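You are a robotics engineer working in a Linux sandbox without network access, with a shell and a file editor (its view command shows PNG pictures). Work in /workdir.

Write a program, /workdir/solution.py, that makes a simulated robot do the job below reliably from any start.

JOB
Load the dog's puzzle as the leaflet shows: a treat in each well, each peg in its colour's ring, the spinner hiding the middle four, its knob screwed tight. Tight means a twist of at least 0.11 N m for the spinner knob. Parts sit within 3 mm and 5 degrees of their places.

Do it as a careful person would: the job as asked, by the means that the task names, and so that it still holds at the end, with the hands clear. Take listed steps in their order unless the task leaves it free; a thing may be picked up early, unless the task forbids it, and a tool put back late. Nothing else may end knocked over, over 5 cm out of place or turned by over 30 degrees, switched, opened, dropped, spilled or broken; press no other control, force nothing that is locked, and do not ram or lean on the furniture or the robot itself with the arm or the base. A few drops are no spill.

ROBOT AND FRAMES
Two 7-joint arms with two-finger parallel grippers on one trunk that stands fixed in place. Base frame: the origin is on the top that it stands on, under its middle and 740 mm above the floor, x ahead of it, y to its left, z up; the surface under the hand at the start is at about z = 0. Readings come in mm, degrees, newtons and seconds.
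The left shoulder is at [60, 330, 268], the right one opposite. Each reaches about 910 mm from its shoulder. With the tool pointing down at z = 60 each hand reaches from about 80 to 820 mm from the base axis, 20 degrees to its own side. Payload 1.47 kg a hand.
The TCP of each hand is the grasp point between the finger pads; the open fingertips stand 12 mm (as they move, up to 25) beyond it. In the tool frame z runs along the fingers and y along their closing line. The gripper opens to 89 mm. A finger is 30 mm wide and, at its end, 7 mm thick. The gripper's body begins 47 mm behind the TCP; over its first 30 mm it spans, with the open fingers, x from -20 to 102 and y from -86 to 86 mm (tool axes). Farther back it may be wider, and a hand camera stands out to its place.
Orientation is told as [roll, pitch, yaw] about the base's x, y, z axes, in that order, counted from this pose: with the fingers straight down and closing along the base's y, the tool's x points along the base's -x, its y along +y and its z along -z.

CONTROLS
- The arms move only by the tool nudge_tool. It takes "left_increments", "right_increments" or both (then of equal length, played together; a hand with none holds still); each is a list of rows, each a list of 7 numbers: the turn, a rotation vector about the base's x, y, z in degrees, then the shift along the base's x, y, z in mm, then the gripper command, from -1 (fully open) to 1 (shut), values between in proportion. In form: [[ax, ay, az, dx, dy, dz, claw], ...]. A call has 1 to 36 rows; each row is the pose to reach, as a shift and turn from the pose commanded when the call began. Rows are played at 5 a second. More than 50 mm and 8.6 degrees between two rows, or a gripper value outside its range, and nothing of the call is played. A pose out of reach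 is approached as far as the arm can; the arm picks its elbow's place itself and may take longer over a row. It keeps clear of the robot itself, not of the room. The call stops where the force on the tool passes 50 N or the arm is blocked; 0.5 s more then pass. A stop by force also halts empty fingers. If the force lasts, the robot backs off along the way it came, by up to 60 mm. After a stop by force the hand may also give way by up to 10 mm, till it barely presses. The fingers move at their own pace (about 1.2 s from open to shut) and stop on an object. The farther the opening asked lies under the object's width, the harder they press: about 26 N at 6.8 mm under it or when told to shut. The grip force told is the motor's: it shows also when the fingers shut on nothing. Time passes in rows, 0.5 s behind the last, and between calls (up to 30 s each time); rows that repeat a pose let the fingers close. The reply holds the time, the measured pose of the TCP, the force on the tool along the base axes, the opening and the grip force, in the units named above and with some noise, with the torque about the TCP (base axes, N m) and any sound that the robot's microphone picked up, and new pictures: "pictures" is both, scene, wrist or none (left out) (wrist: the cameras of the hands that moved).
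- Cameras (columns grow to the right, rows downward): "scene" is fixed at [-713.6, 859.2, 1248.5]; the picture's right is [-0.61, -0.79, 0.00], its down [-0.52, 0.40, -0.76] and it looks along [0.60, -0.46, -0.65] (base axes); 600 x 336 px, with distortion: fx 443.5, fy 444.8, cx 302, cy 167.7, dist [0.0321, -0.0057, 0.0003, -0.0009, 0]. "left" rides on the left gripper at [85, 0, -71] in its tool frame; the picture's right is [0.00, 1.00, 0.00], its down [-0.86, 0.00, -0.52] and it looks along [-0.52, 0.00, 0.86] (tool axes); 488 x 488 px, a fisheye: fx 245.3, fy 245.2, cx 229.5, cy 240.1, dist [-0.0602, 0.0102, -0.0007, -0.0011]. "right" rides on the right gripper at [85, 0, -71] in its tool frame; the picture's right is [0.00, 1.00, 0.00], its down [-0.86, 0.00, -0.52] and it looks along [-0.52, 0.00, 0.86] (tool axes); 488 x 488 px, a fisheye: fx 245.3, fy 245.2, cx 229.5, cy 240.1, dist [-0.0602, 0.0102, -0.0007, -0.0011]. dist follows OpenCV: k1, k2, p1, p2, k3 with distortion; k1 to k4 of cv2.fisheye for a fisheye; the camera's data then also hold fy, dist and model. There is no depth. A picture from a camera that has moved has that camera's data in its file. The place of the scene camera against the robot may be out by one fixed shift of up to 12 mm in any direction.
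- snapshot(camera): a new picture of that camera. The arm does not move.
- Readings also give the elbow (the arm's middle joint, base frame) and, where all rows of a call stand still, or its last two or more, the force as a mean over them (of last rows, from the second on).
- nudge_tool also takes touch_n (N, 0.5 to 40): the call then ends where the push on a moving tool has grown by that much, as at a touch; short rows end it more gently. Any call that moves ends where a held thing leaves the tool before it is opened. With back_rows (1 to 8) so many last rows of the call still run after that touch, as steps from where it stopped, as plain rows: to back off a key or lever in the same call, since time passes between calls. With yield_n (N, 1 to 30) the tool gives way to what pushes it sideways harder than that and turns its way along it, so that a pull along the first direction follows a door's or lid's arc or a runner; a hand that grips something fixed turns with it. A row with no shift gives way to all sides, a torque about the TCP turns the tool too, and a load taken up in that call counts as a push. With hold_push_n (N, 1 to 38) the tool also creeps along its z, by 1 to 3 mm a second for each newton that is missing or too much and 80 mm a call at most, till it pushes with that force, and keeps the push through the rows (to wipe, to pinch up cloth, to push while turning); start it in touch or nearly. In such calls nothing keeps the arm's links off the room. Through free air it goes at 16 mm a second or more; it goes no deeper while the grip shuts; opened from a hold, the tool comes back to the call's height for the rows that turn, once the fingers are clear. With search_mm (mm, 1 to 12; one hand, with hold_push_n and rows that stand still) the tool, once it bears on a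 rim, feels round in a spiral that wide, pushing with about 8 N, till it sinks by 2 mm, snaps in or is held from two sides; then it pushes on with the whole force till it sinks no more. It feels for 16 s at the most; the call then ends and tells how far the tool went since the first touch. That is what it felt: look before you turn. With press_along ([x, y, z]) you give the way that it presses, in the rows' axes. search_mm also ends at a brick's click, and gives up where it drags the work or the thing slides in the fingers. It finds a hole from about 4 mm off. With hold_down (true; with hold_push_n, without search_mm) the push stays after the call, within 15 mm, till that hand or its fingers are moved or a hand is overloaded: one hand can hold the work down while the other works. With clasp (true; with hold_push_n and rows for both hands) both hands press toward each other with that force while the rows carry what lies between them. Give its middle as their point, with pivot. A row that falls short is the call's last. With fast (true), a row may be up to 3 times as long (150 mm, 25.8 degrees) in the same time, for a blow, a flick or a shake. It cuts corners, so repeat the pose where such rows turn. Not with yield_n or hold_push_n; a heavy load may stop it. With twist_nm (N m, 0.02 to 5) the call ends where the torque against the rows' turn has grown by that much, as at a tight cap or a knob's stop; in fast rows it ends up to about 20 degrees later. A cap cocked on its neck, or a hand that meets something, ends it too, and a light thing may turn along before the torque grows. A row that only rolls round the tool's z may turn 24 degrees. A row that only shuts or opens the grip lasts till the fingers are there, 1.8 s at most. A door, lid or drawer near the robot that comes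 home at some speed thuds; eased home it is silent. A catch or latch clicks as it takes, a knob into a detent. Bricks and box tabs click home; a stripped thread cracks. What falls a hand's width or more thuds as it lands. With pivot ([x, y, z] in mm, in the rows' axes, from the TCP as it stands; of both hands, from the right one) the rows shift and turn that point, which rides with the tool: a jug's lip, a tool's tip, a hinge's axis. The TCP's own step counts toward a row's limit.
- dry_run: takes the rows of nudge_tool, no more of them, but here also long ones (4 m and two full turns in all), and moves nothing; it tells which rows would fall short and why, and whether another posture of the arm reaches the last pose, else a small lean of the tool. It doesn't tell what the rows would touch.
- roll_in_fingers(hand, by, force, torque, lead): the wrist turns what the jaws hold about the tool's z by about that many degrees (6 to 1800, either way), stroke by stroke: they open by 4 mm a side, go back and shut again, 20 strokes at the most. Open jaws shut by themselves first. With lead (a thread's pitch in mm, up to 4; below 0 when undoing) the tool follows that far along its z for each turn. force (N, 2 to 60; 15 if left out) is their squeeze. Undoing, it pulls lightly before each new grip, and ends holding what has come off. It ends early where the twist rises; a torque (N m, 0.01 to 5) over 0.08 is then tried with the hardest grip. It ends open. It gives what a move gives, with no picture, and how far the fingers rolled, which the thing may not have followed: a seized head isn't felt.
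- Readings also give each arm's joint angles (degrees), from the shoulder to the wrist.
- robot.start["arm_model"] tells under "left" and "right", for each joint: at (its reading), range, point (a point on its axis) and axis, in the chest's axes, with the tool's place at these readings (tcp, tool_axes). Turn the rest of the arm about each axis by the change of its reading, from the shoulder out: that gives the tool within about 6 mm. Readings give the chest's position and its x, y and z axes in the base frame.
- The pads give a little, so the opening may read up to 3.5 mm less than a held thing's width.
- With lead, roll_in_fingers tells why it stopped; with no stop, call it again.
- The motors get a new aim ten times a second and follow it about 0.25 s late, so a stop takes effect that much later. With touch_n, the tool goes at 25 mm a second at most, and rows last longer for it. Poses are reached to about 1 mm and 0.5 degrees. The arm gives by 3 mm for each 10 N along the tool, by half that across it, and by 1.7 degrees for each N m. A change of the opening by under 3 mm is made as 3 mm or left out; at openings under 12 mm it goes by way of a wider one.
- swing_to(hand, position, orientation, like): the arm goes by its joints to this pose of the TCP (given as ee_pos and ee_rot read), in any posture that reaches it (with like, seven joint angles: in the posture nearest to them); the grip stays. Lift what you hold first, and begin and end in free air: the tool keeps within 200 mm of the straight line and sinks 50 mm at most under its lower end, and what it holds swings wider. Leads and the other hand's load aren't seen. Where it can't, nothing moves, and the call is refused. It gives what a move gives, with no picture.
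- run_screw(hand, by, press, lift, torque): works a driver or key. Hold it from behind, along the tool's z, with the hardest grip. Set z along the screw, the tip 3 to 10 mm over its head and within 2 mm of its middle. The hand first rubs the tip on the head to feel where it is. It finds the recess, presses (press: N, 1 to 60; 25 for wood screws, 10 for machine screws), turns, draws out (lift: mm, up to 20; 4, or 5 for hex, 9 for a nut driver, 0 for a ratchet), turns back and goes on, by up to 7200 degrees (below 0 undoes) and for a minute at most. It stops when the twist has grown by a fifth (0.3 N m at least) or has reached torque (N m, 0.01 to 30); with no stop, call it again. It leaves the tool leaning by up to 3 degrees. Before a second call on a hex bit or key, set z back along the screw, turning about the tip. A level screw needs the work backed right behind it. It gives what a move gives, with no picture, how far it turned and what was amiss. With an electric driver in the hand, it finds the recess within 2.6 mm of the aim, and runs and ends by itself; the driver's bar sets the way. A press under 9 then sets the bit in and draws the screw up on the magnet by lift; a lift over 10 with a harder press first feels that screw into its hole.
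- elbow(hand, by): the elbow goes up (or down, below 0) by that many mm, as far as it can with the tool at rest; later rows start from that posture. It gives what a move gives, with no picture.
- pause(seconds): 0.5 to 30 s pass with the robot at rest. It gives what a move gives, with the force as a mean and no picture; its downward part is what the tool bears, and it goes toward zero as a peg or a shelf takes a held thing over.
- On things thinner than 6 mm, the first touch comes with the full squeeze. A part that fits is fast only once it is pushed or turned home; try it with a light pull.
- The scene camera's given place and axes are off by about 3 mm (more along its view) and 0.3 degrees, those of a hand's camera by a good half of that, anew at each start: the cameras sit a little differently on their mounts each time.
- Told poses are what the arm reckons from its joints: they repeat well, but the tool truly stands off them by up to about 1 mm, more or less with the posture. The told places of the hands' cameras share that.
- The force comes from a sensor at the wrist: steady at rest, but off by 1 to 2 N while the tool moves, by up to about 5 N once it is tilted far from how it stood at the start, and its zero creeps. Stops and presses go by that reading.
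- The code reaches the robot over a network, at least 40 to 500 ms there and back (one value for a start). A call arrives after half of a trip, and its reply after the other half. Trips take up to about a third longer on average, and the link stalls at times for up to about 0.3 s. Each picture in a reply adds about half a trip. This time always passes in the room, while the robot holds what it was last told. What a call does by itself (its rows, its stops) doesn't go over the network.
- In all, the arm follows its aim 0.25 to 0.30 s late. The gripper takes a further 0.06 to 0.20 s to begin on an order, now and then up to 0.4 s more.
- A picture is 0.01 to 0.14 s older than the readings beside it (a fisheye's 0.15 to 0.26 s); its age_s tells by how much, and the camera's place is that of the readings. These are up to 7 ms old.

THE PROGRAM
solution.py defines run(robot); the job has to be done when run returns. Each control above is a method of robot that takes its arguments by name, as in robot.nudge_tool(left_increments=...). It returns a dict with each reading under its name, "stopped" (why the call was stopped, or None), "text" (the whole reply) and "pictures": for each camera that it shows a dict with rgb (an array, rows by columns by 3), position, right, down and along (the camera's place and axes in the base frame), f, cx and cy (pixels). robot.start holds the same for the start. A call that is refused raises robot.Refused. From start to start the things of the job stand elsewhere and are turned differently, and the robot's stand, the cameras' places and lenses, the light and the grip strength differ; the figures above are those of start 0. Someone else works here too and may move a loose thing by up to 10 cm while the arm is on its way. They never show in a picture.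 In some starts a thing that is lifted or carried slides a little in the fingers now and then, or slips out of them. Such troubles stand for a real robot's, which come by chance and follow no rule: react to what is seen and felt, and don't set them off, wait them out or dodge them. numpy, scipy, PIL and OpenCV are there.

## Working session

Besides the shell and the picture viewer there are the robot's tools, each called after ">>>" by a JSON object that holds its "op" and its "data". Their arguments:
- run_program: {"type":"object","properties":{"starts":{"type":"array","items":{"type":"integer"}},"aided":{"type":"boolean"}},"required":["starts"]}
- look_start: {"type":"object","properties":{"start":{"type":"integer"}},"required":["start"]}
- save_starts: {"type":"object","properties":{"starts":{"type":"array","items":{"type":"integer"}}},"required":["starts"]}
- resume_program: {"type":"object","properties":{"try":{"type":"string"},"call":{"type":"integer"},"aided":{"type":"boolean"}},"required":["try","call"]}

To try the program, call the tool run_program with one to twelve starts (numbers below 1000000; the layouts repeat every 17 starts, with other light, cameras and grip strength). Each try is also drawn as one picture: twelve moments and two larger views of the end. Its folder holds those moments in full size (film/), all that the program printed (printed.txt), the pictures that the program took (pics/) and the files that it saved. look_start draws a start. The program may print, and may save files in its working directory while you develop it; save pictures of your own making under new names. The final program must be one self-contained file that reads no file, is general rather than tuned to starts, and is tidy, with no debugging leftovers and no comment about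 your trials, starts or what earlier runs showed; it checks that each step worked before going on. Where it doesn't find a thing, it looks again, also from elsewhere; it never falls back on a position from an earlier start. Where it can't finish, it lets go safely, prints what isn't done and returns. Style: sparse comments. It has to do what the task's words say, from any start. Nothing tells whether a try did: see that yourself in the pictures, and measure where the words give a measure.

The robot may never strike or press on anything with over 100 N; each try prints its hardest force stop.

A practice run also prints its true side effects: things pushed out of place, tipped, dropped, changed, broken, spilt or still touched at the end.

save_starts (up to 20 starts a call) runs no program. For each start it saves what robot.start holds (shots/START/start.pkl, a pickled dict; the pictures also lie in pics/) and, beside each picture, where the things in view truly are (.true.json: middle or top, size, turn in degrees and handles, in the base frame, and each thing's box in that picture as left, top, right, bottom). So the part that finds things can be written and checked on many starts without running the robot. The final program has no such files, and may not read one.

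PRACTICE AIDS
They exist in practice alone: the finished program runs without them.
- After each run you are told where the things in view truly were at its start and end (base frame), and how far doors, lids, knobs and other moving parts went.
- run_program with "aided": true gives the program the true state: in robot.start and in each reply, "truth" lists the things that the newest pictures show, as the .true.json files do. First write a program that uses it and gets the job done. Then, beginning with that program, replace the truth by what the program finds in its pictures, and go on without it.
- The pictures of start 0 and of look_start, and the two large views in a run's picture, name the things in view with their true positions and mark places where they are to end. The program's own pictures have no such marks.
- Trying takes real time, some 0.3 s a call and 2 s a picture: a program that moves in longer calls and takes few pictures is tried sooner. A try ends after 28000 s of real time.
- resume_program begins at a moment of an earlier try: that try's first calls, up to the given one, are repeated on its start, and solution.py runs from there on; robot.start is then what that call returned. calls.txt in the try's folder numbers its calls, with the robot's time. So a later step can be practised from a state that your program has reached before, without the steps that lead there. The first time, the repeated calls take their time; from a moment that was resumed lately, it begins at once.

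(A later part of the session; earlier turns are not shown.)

View /workdir/dev/m_sc.png

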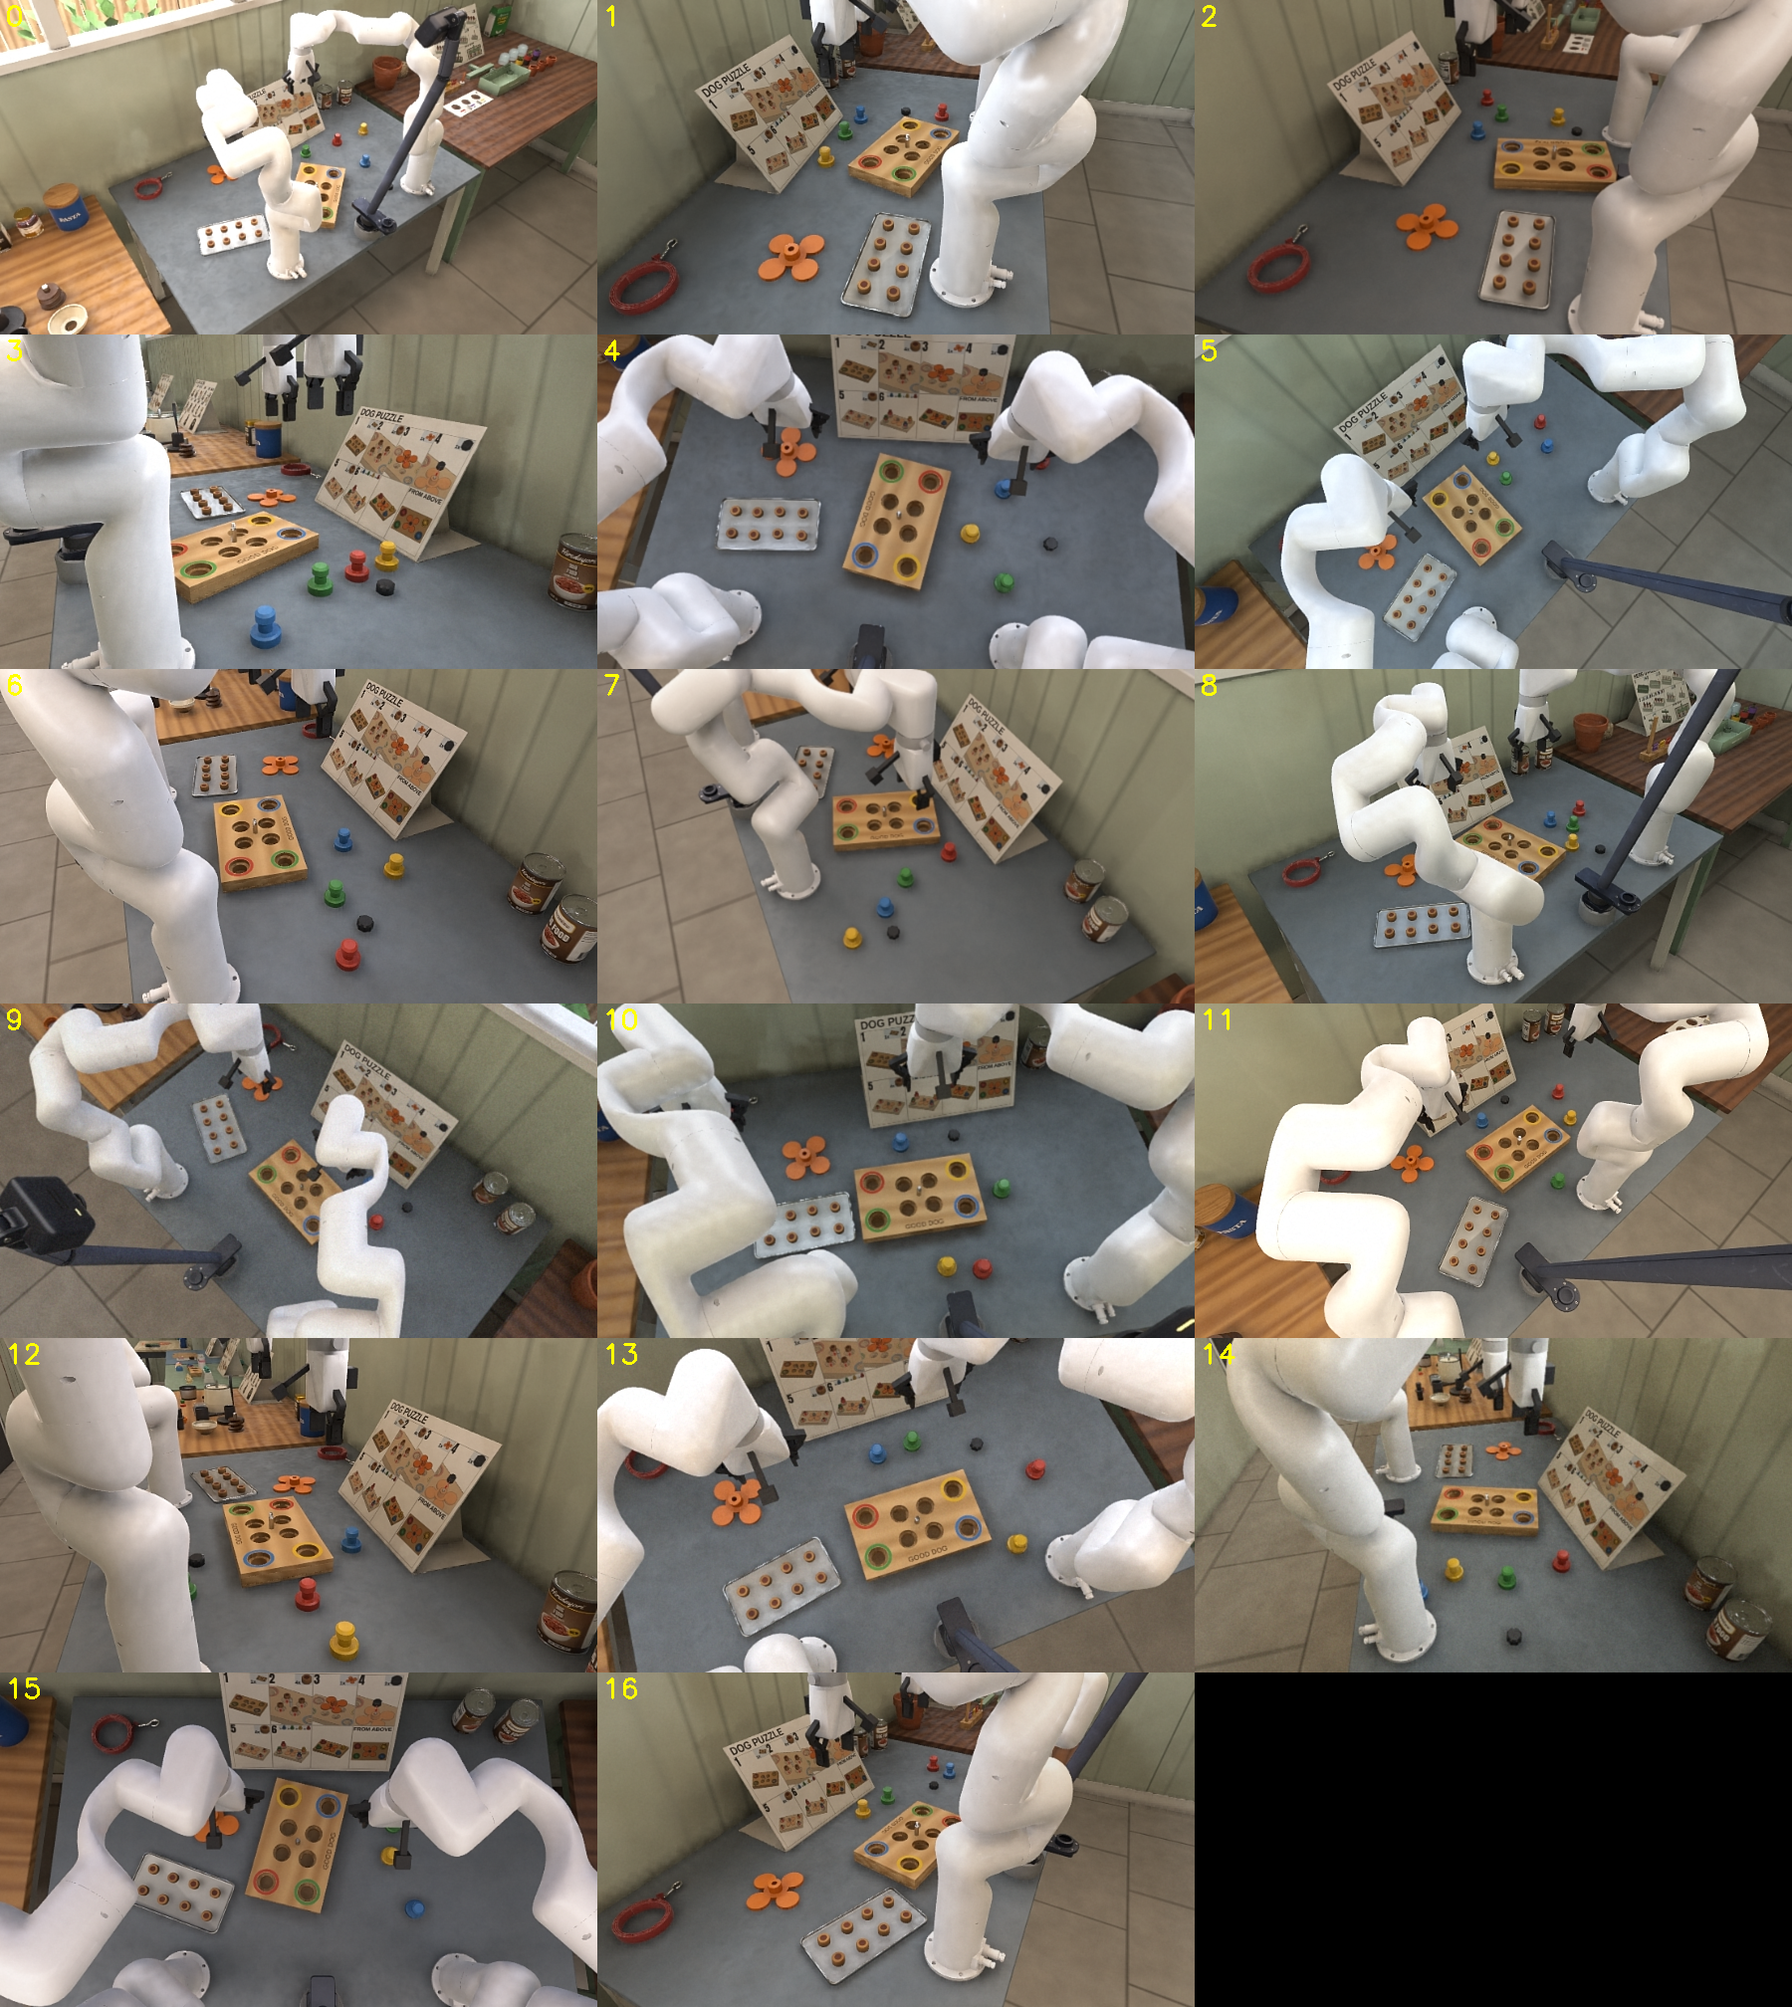

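View /workdir/dev/m_r.png

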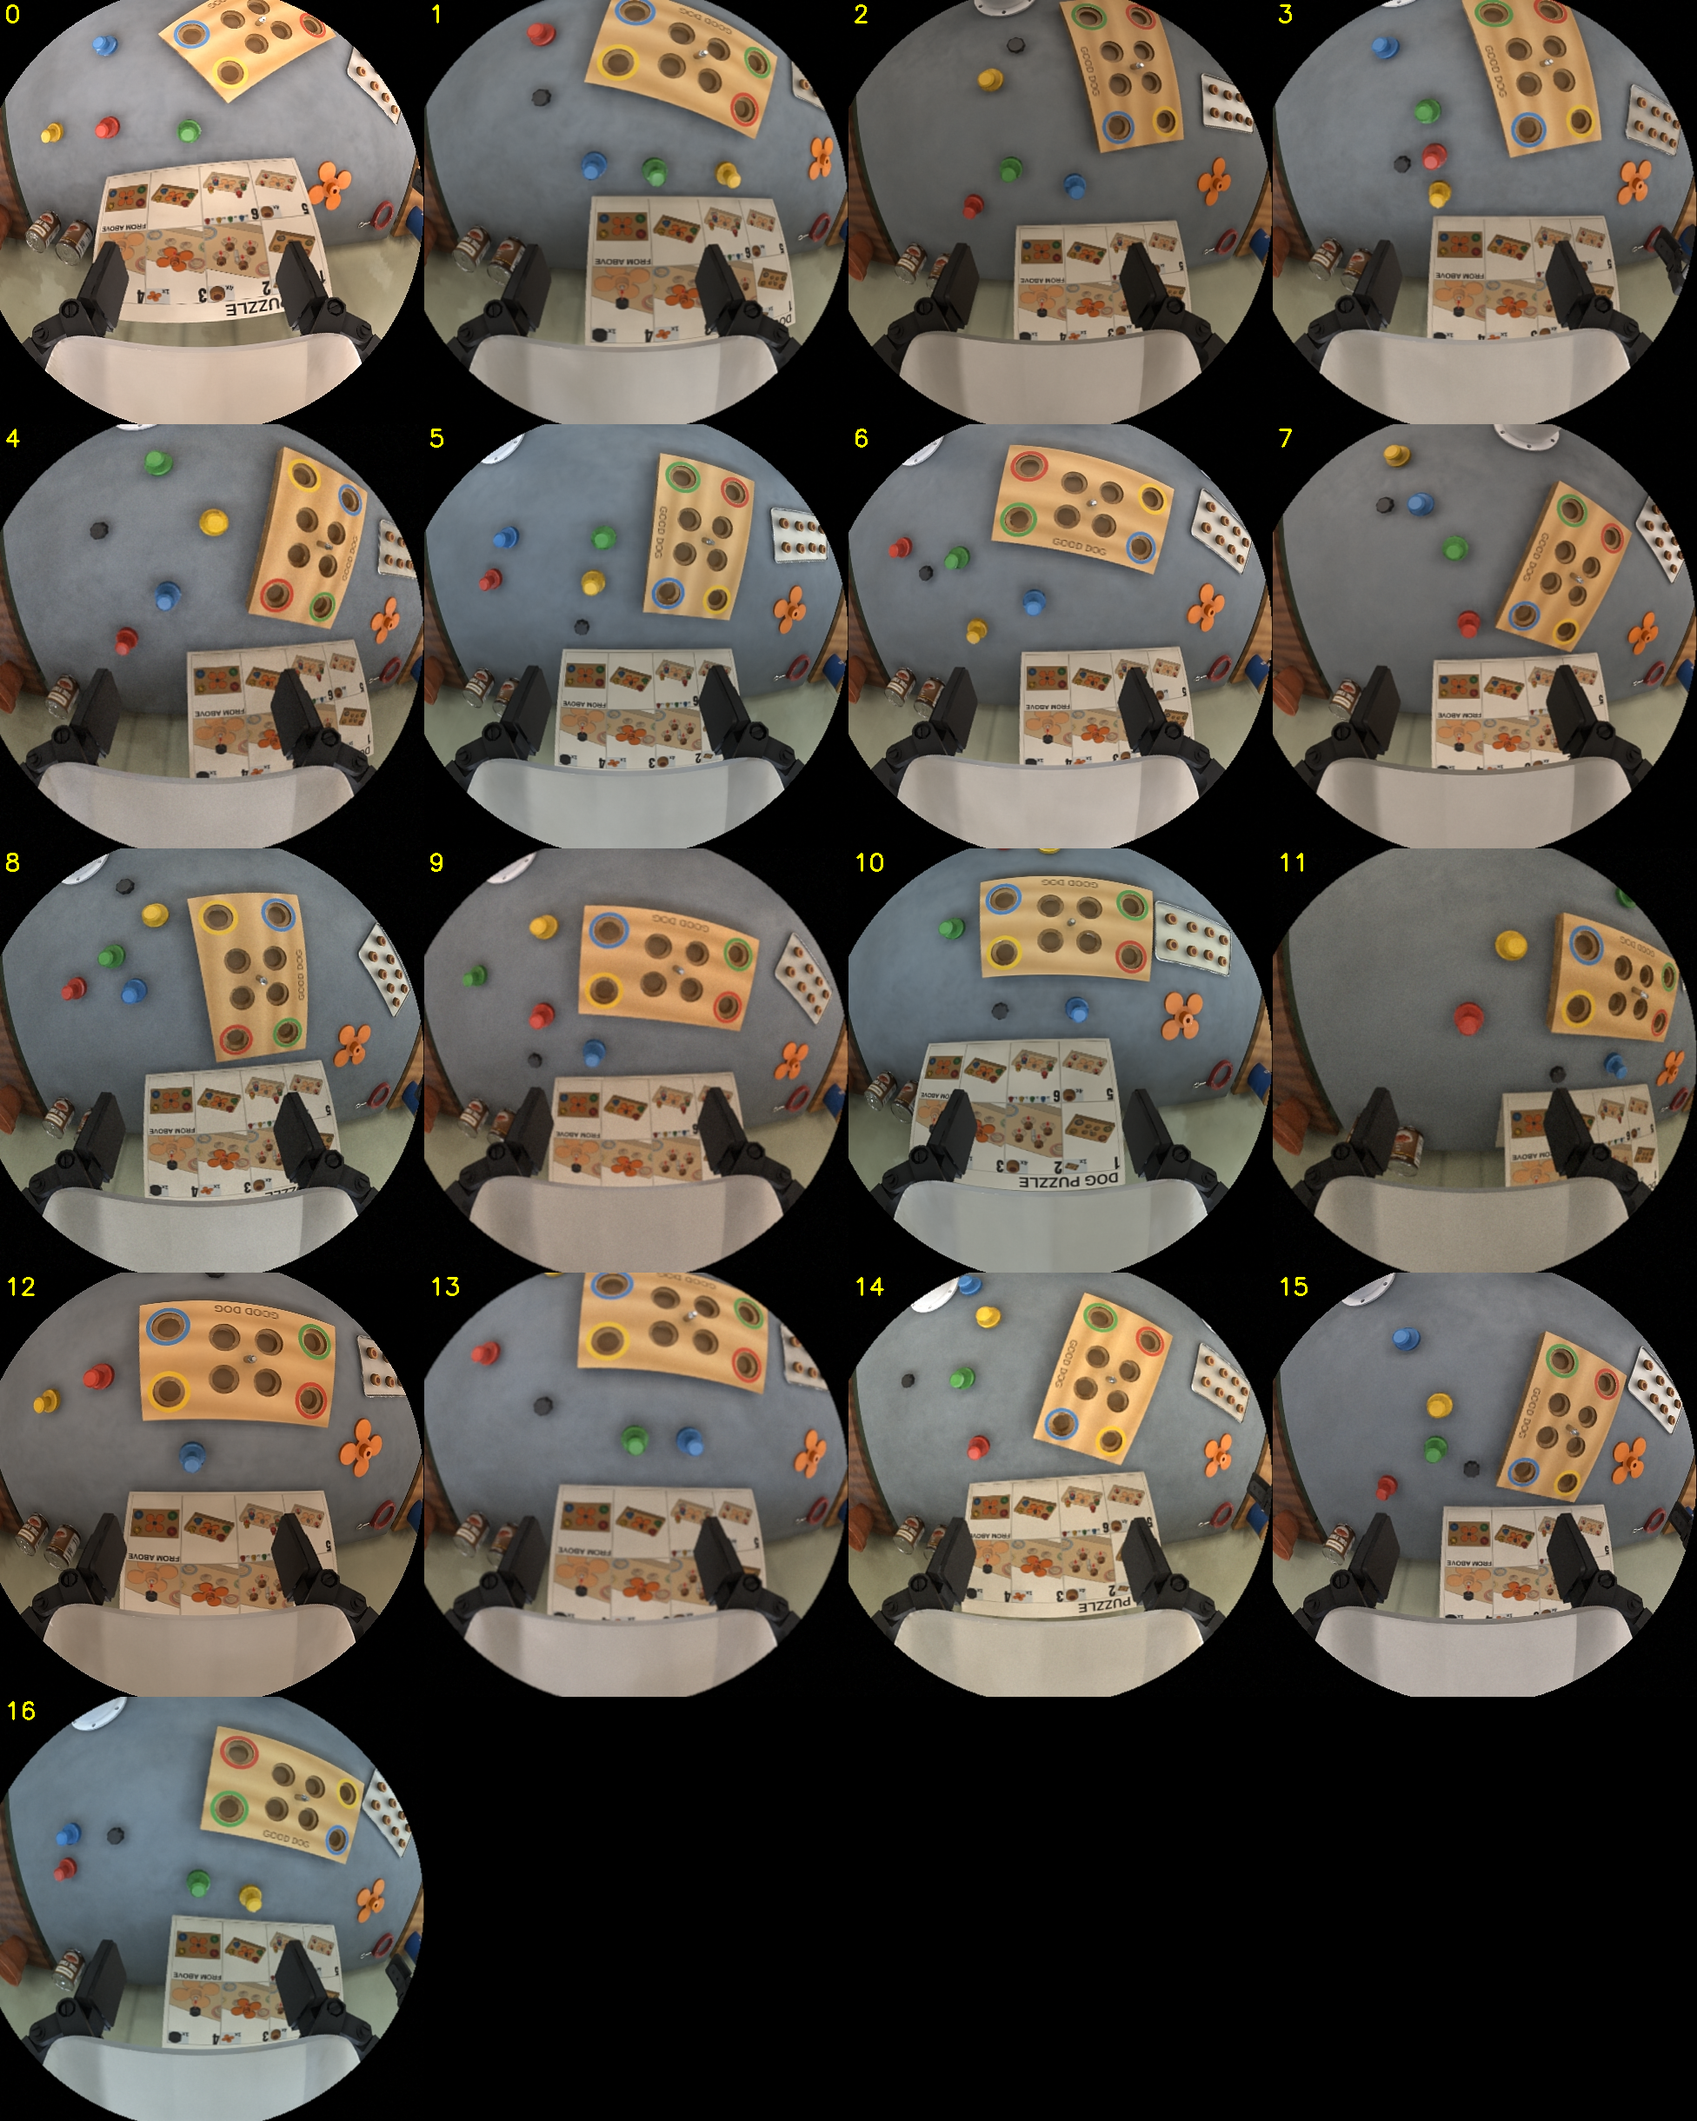

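View /workdir/dev/leaf.png

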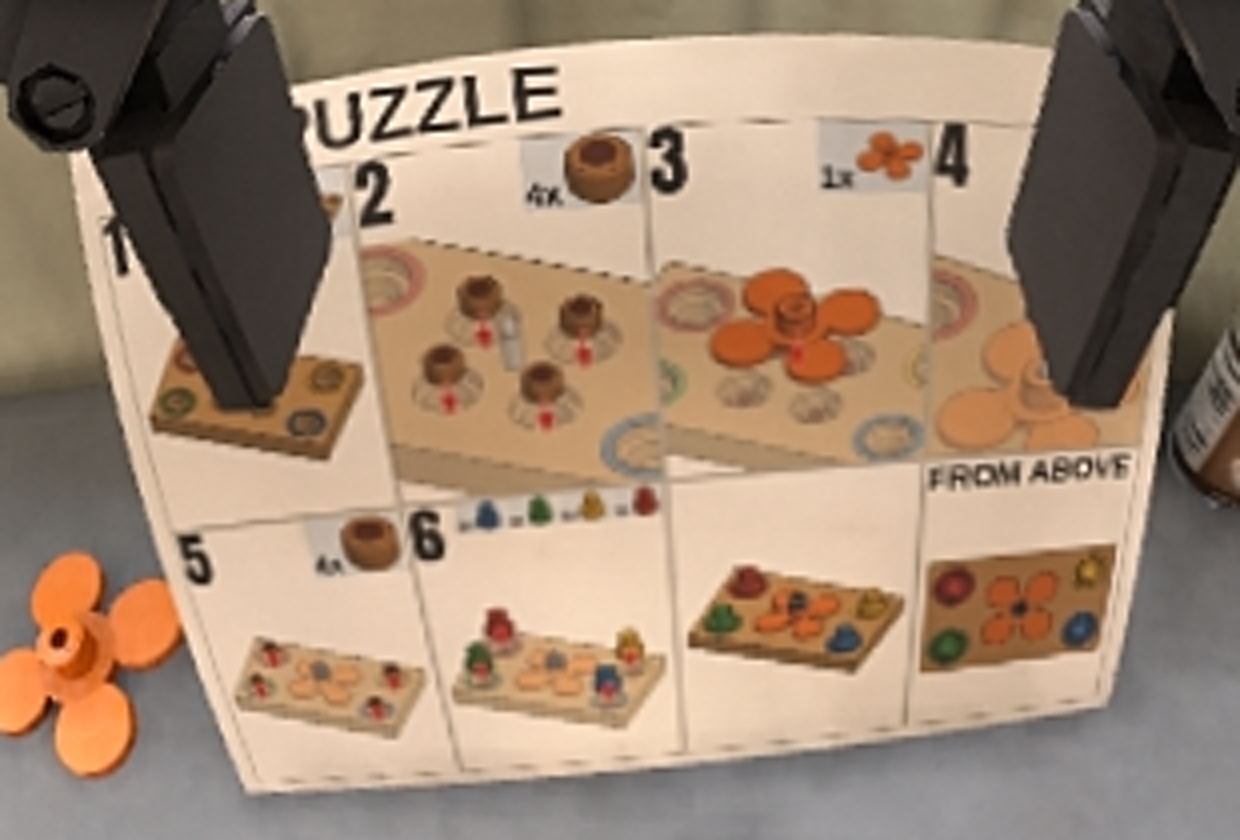

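View /workdir/dev/m_l.png

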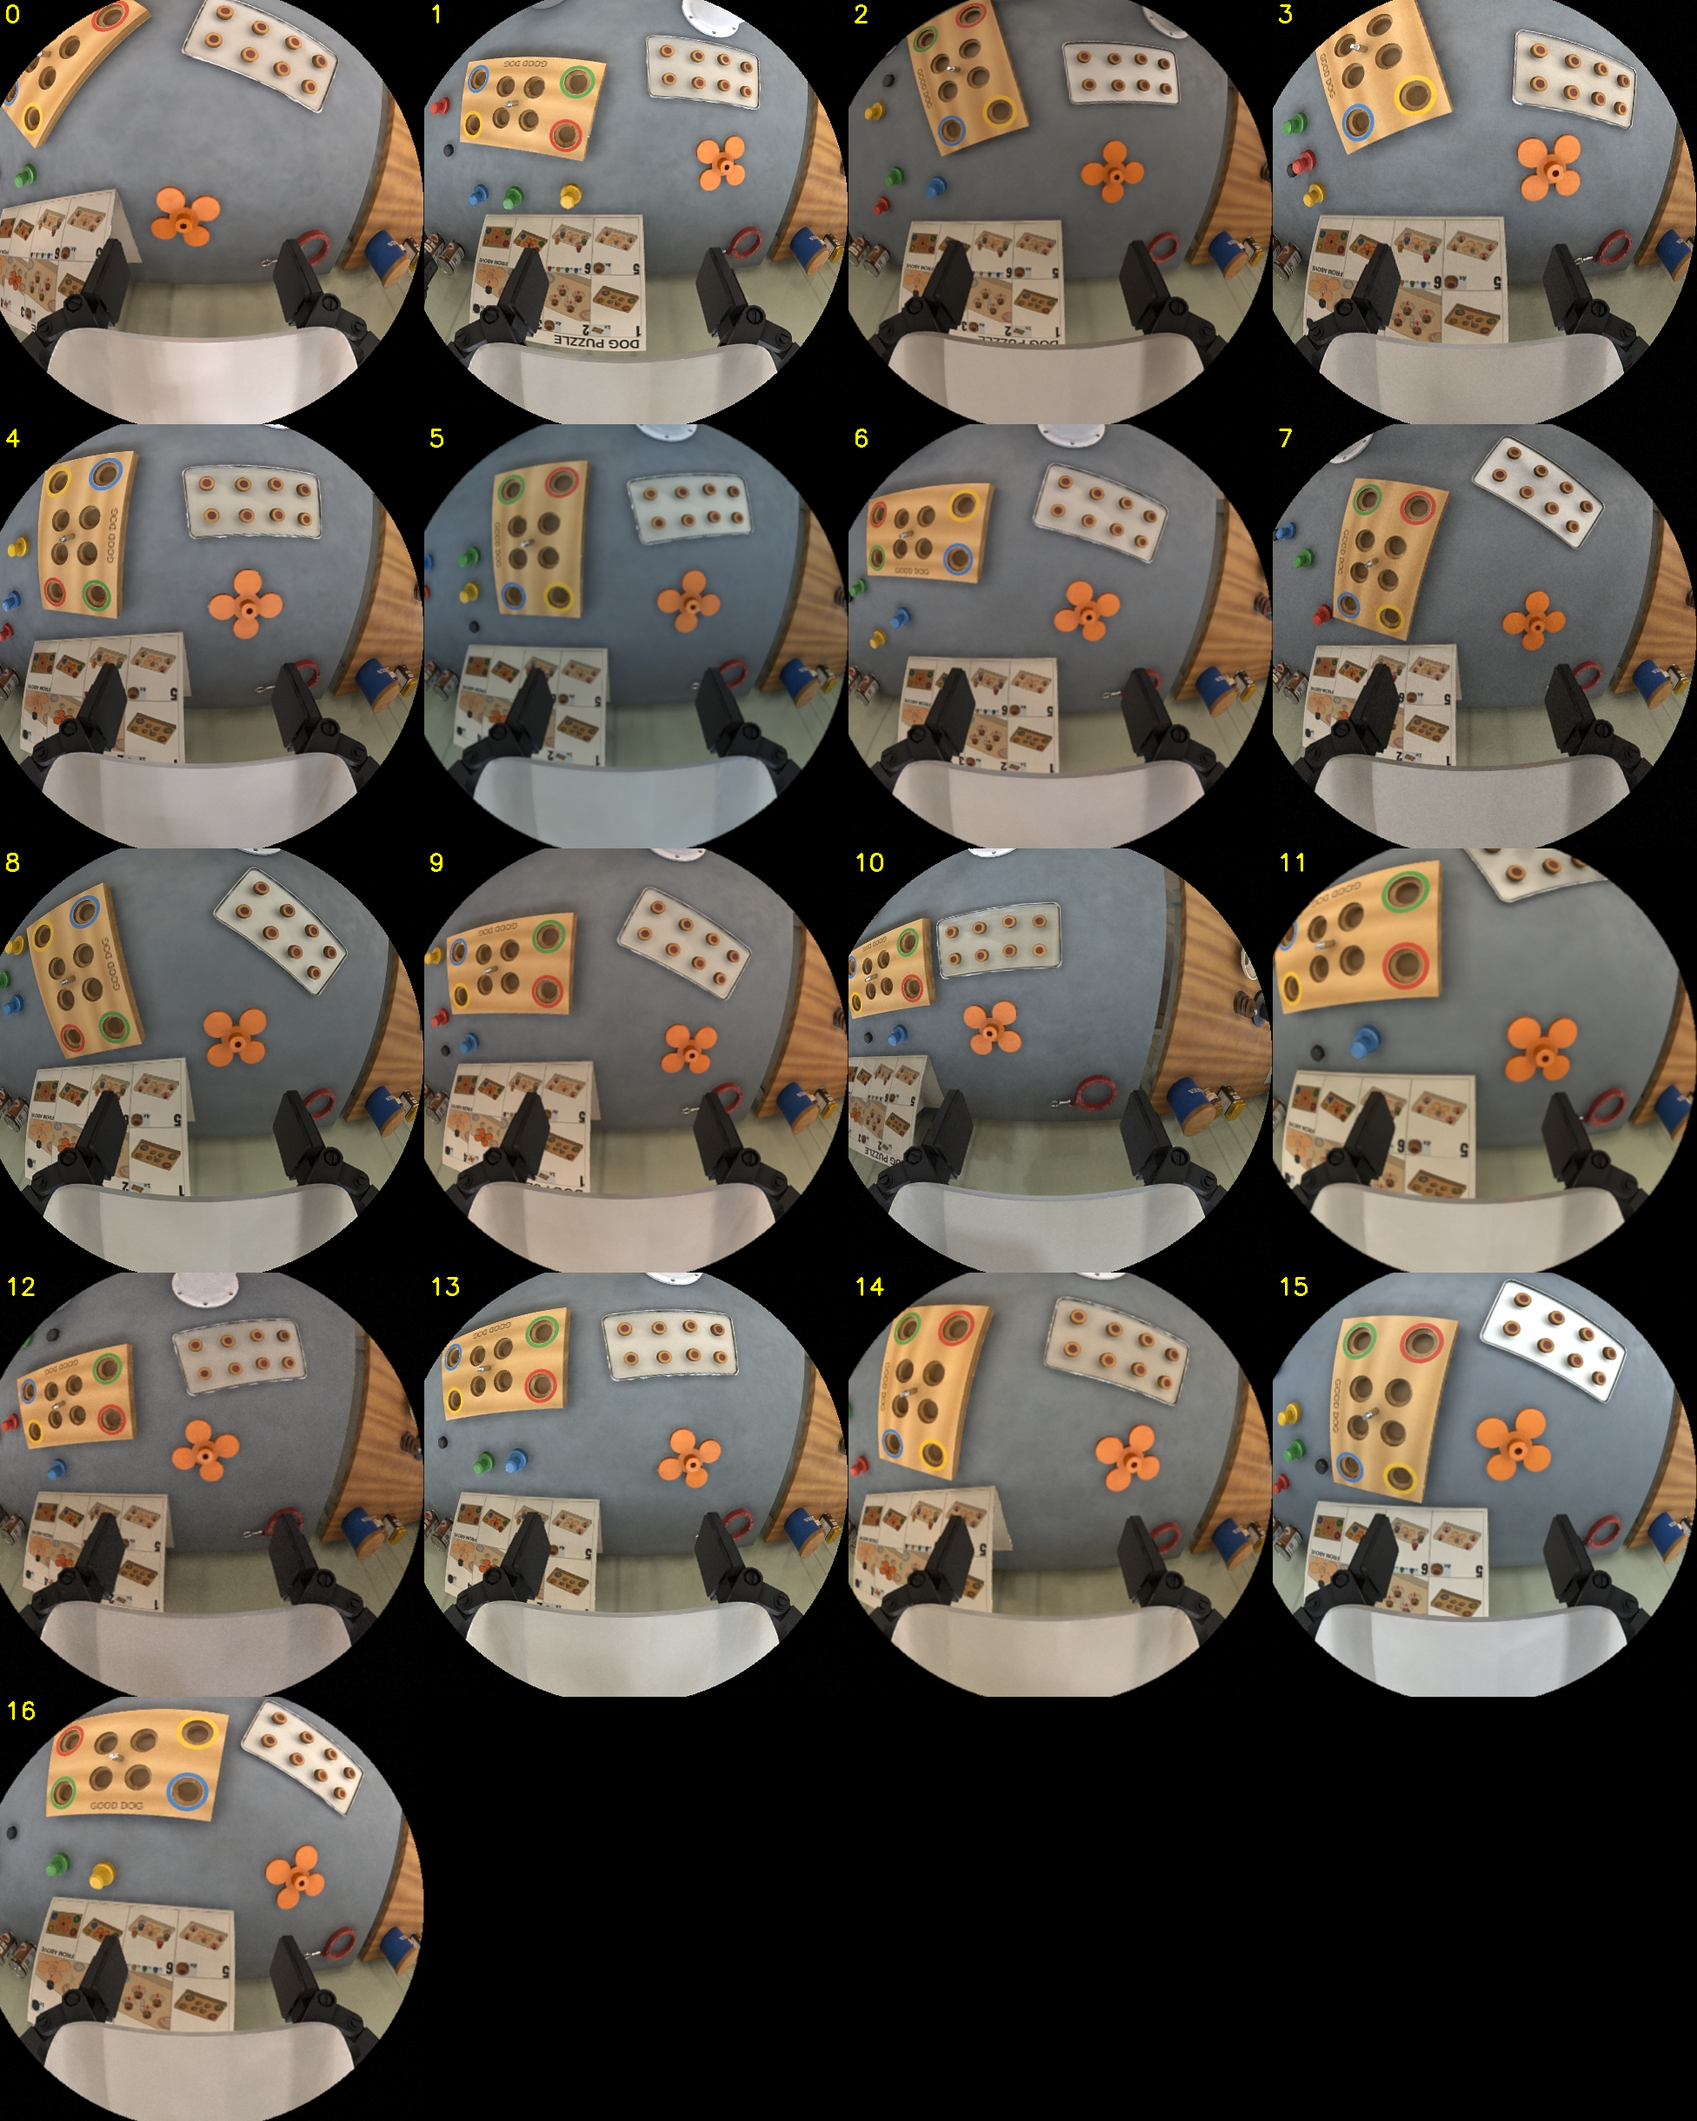

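>>> {"op": "look_start", "data": {"start": 12}}

```text
t: 0.0
left_ee_pos: [336.3, 317.8, 343.1]
left_ee_rot: [0.1, 0.0, 0.1]
left_force: [0.0, 0.0, 0.0]
left_ft_torque: [0.0, 0.0, 0.0]
left_opening: 88.7
left_gripper_force: 0.0
left_joint angles: [56.3, -50.7, -31.9, 130.2, -24.3, 95.4, -147.5]
left_elbow: [-27.0, 511.0, 488.1]
right_ee_pos: [389.8, -33.9, 275.7]
right_ee_rot: [-0.1, 0.0, 0.0]
right_force: [0.0, 0.0, 0.0]
right_ft_torque: [0.0, 0.0, 0.0]
right_opening: 88.7
right_gripper_force: 0.1
right_joint angles: [37.5, -6.6, 4.2, 116.2, 0.5, 70.4, -138.5]
right_elbow: [73.0, -316.0, 565.0]
chest position: [0.1, 0.1, 268.0]
chest axes: [[1.0, 0.0004, 0.0], [-0.0004, 1.0, 0.0], [0.0, 0.0, 1.0]]
pictures: runs/002_start12/pics/000_scene.png, runs/002_start12/pics/000_right.png, runs/002_start12/pics/000_left.png
```

View /workdir/runs/002_start12/pics/000_right.png

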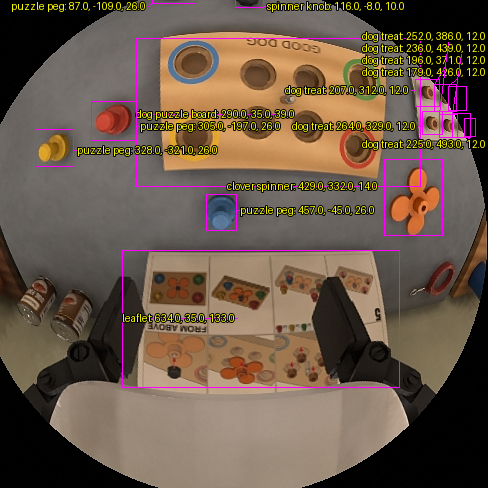

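```bash
cd /workdir; cat > dev/xlib.py <<'EOF'
import numpy as np, cv2, pickle
from scipy.spatial.transform import Rotation as Rot
R0 = np.diag([-1.0, 1.0, -1.0])
def rpy(r): return Rot.from_euler('xyz', r, degrees=True).as_matrix() @ R0
class X:
    def __init__(s, robot):
        s.r = robot; s.last = robot.start; s.claw = {'left': -1, 'right': -1}; s.log = []
    def pose(s, h): return np.array(s.last[h + '_ee_pos']), rpy(s.last[h + '_ee_rot'])
    def rows(s, h, p, r, claw, step=40):
        p0, Ra = s.pose(h)
        rv = Rot.from_matrix(rpy(r) @ Ra.T).as_rotvec(degrees=True); d = np.array(p) - p0
        n = int(max(1, np.ceil(np.linalg.norm(d) / step), np.ceil(np.linalg.norm(rv) / 8)))
        return [[*(rv * k / n), *(d * k / n), claw] for k in range(1, n + 1)]
    def go(s, h, p, r=(0, 0, 0), w=None, step=40, hold=0, **k):
        if w is not None: s.claw[h] = 1 - 2 * w / 89
        rows = s.rows(h, p, r, s.claw[h], step)
        rows += [rows[-1]] * hold
        s.last = s.r.nudge_tool(**{h + '_increments': rows}, **k)
        L = s.last
        print(h, np.round(p, 1), r, '->', L[h + '_ee_pos'], L[h + '_ee_rot'], L[h + '_force'], L[h + '_opening'], L[h + '_gripper_force'], L['stopped'], 't', L['t'])
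        return L
    def snap(s, h, name):
        L = s.r.snapshot(camera=h)
        s.log.append((name, h, {k: v for k, v in L.items()}))
        return L
    def save(s): pickle.dump(s.log, open('log.pkl', 'wb'))
EOF
cat dev/xlib.py > solution.py; cat >> solution.py <<'EOF'
def run(robot):
    x = X(robot)
    T = robot.start['truth']
    print(T)
    def things(n): return [t for t in (T if isinstance(T, list) else T['things']) if t['name'] == n]
    b = np.array(things('dog puzzle board')[0]['centre'])
    h = 'right'
    for yaw, z, off in [(0, 200, 20), (0, 130, 20), (60, 130, 20), (120, 130, 20), (-30, 130, 20), (0, 110, -30), (0,110,70)]:
        d = np.array([np.cos(np.radians(yaw)), np.sin(np.radians(yaw))]) * off
        x.go(h, [b[0] + d[0], b[1] + d[1], z], (0, 0, yaw), hold=2)
        L = x.snap(h, 'board')
    print(L['text']); print(L.keys())
    x.go(h, [b[0] + 20, b[1] - 110, 110], hold=2); x.snap(h, 'board')
    x.go(h, [b[0] + 70, b[1] - 110, 80], hold=2); x.snap(h, 'board')
    x.go(h, [b[0] + 70, b[1] - 110, 150])
    pg = sorted(things('puzzle peg'), key=lambda t: t['centre'][1])[0]['centre']
    k = things('spinner knob')[0]['centre']
    for c, nm in [(pg, 'peg'), (k, 'knob')]:
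        x.go(h, [c[0], c[1], 150], hold=2); x.snap(h, nm)
        x.go(h, [c[0], c[1], 80], hold=2); x.snap(h, nm)
        x.go(h, [c[0], c[1], 40], hold=2); x.snap(h, nm)
        x.go(h, [c[0], c[1], 22], hold=2); x.snap(h, nm)
        x.go(h, [c[0], c[1], 90])
        x.go(h, [c[0] + 60, c[1], 90], hold=2); x.snap(h, nm)
        x.go(h, [c[0] - 60, c[1], 90])
        x.go(h, [c[0] - 60, c[1], 22], hold=2); x.snap(h, nm)
        x.go(h, [c[0] - 60, c[1], 150])
    x.go(h, [250, -200, 150])
    for w in [89, 70, 55, 45, 35, 26, 15]:
        x.go(h, [250, -200, 35], w=w, hold=5)
        L = x.go(h, [250, -200, 5], touch_n=2, step=2)
        x.snap(h, 'finger')
    print(L['text'])
    x.go(h, [250, -200, 200])
    print(robot.dry_run(right_increments=x.rows(h, [88, -235, 40], (0, 0, 0), -1)))
    print(robot.dry_run(right_increments=x.rows(h, [88, -235, 40], (0, 0, -90), -1)))
    h = 'left'
    for c, nm in [(things('clover spinner')[0]['centre'], 'spinner'), (things('dog treat')[5]['centre'], 'treat')]:
        x.go(h, [c[0], c[1], 150], hold=2); x.snap(h, nm)
        x.go(h, [c[0], c[1], 80], hold=2); x.snap(h, nm)
        x.go(h, [c[0], c[1], 42], hold=2); x.snap(h, nm)
        x.go(h, [c[0] + 60, c[1], 90], hold=2); x.snap(h, nm)
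        x.go(h, [c[0] - 60, c[1], 42], hold=2); x.snap(h, nm)
        x.go(h, [c[0] - 60, c[1], 150])
    x.go(h, [b[0] + 20, b[1], 150], (0,0,-30), hold=2); x.snap(h, 'board')
    x.go(h, [b[0] + 20, b[1], 150], (0,0,30), hold=2); x.snap(h, 'board')
    x.save()
EOF
python3 -c "import ast;ast.parse(open('solution.py').read())"
```

```text
(no output)
```

>>> {"op": "run_program", "data": {"starts": [13], "aided": true}}

```text
start 13: the program ran to its end; ended at 107 s after 100 calls; force stops 0; side effects: none; picture: runs/003_start13/film.png
truly, at the start (base frame, mm): dog puzzle board middle [275.0, -14.0, 39.0], turned -93.0 degrees; dog treat middle [214.0, 414.0, 12.0], turned -81.0 degrees; dog treat middle [218.0, 359.0, 12.0], turned -81.0 degrees; dog treat middle [231.0, 302.0, 12.0], turned -81.0 degrees; dog treat middle [236.0, 243.0, 12.0], turned -81.0 degrees; dog treat middle [271.0, 421.0, 12.0], turned -81.0 degrees; dog treat middle [276.0, 366.0, 12.0], turned -81.0 degrees; dog treat middle [288.0, 312.0, 12.0], turned -81.0 degrees; dog treat middle [294.0, 254.0, 12.0], turned -81.0 degrees; puzzle peg middle [300.0, -352.0, 26.0], turned 140.0 degrees; puzzle peg middle [142.0, -223.0, 26.0], turned 21.0 degrees; puzzle peg middle [487.0, -87.0, 26.0], turned -72.0 degrees; puzzle peg middle [486.0, 10.0, 26.0], turned 176.0 degrees; clover spinner middle [493.0, 381.0, 14.0], turned 73.0 degrees; spinner knob middle [422.0, -243.0, 10.0], turned 24.0 degrees; leaflet middle [684.0, -26.0, 133.0], turned -92.0 degrees
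truly, at the end (base frame, mm): dog puzzle board middle [275.0, -14.0, 39.0], turned -93.0 degrees; dog treat middle [214.0, 414.0, 12.0], turned -81.0 degrees; dog treat middle [218.0, 359.0, 12.0], turned -81.0 degrees; dog treat middle [231.0, 302.0, 12.0], turned -81.0 degrees; dog treat middle [236.0, 243.0, 12.0], turned -81.0 degrees; dog treat middle [271.0, 421.0, 12.0], turned -81.0 degrees; dog treat middle [276.0, 366.0, 12.0], turned -81.0 degrees; dog treat middle [288.0, 312.0, 12.0], turned -81.0 degrees; dog treat middle [294.0, 254.0, 12.0], turned -81.0 degrees; puzzle peg middle [300.0, -352.0, 26.0], turned 140.0 degrees; puzzle peg middle [142.0, -223.0, 26.0], turned 21.0 degrees; puzzle peg middle [487.0, -87.0, 26.0], turned -72.0 degrees; puzzle peg middle [486.0, 10.0, 26.0], turned 176.0 degrees; clover spinner middle [493.0, 381.0, 14.0], turned 73.0 degrees; spinner knob middle [422.0, -243.0, 10.0], turned 24.0 degrees; treat tin middle [254.0, 333.0, 5.0], turned -81.0 degrees
: [300.0, -352.0, 26.0], 'size': [46.0, 46.0, 51.0], 'yaw': 140.0, 'tilt': 0, 'foot_top_z': [0.0, 51.0]}, {'name': 'puzzle peg', 'centre': [142.0, -223.0, 26.0], 'size': [46.0, 46.0, 51.0], 'yaw': 21.0, 'tilt': 0, 'foot_top_z': [0.0, 51.0]}, {'name': 'puzzle peg', 'centre': [487.0, -87.0, 26.0], 'size': [46.0, 46.0, 51.0], 'yaw': -72.0, 'tilt': 0, 'foot_top_z': [0.0, 51.0]}, {'name': 'puzzle peg', 'centre': [486.0, 10.0, 26.0], 'size': [46.0, 46.0, 51.0], 'yaw': 176.0, 'tilt': 0, 'foot_top_z': [0.0, 51.0]}, {'name': 'clover spinner', 'centre': [493.0, 381.0, 14.0], 'size': [119.0, 119.0, 28.0], 'yaw': 73.0, 'tilt': 0, 'foot_top_z': [0.0, 28.0]}, {'name': 'spinner knob', 'centre': [422.0, -243.0, 10.0], 'size': [32.0, 32.0, 19.0], 'yaw': 24.0, 'tilt': 0, 'foot_top_z':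 [0.0, 19.0]}, {'name': 'treat tin', 'centre': [254.0, 333.0, 5.0], 'size': [250.0, 135.0, 10.0], 'yaw': -81.0, 'tilt': 0, 'foot_top_z': [0.0, 10.0]}], 'pictures': {}}
left [493. 381. 150.] (0, 0, 0) -> [493.0, 381.0, 150.0] [0.0, -0.1, 0.1] [0.1, 0.3, 0.0] 88.9 0.1 None t 85.6
left [493. 381.  80.] (0, 0, 0) -> [492.7, 380.4, 79.5] [0.0, -0.1, 0.1] [0.5, 0.2, 0.5] 88.9 0.1 None t 87.4
left [493. 381.  42.] (0, 0, 0) -> [492.7, 381.6, 42.3] [-0.1, 0.3, -0.3] [0.3, 0.3, 0.2] 88.9 0.1 None t 89.0
left [553. 381.  90.] (0, 0, 0) -> [553.2, 380.7, 90.5] [0.2, -0.2, 0.1] [0.2, 0.3, 0.3] 88.9 0.0 None t 90.8
left [433. 381.  42.] (0, 0, 0) -> [433.3, 381.3, 41.7] [-0.1, -0.1, 0.1] [0.4, 0.7, 0.3] 88.9 0.1 None t 92.9
left [433. 381. 150.] (0, 0, 0) -> [433.2, 380.9, 150.1] [0.1, -0.1, 0.1] [0.0, 0.2, 0.0] 88.9 0.0 None t 94.5
left [276. 366. 150.] (0, 0, 0) -> [275.9, 366.3, 149.0] [0.0, 0.2, -0.3] [0.3, 0.2, 0.1] 88.9 0.1 None t 96.4
left [276. 366.  80.] (0, 0, 0) -> [276.0, 365.5, 80.6] [0.0, 0.3, 0.2] [0.2, 0.3, -0.1] 88.9 0.0 None t 98.3
left [276. 366.  42.] (0, 0, 0) -> [275.5, 366.2, 42.4] [-0.2, -0.2, -0.3] [0.4, 0.1, -0.2] 88.9 0.1 None t 99.8
left [336. 366.  90.] (0, 0, 0) -> [336.9, 366.3, 89.9] [0.0, 0.1, 0.2] [0.3, 0.2, -0.2] 88.9 0.2 None t 101.6
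left [216. 366.  42.] (0, 0, 0) -> [238.4, 365.7, 51.2] [0.0, 0.0, 0.2] [0.3, 0.3, -0.1] 88.9 0.1 None t 103.4
left [216. 366. 150.] (0, 0, 0) -> [238.7, 366.0, 51.3] [0.0, 0.1, 0.2] [0.2, 0.3, 0.0] 88.9 0.0 None t 104.6
left [295. -14. 150.] (0, 0, -30) -> [238.9, 364.5, 51.4] [0.0, 0.1, -0.2] [0.3, 0.7, 0.4] 88.9 0.1 None t 105.5
left [295. -14. 150.] (0, 0, 30) -> [238.7, 364.4, 51.4] [0.0, 0.1, -0.2] [0.3, 0.3, 0.1] 88.9 0.0 None t 106.7
```

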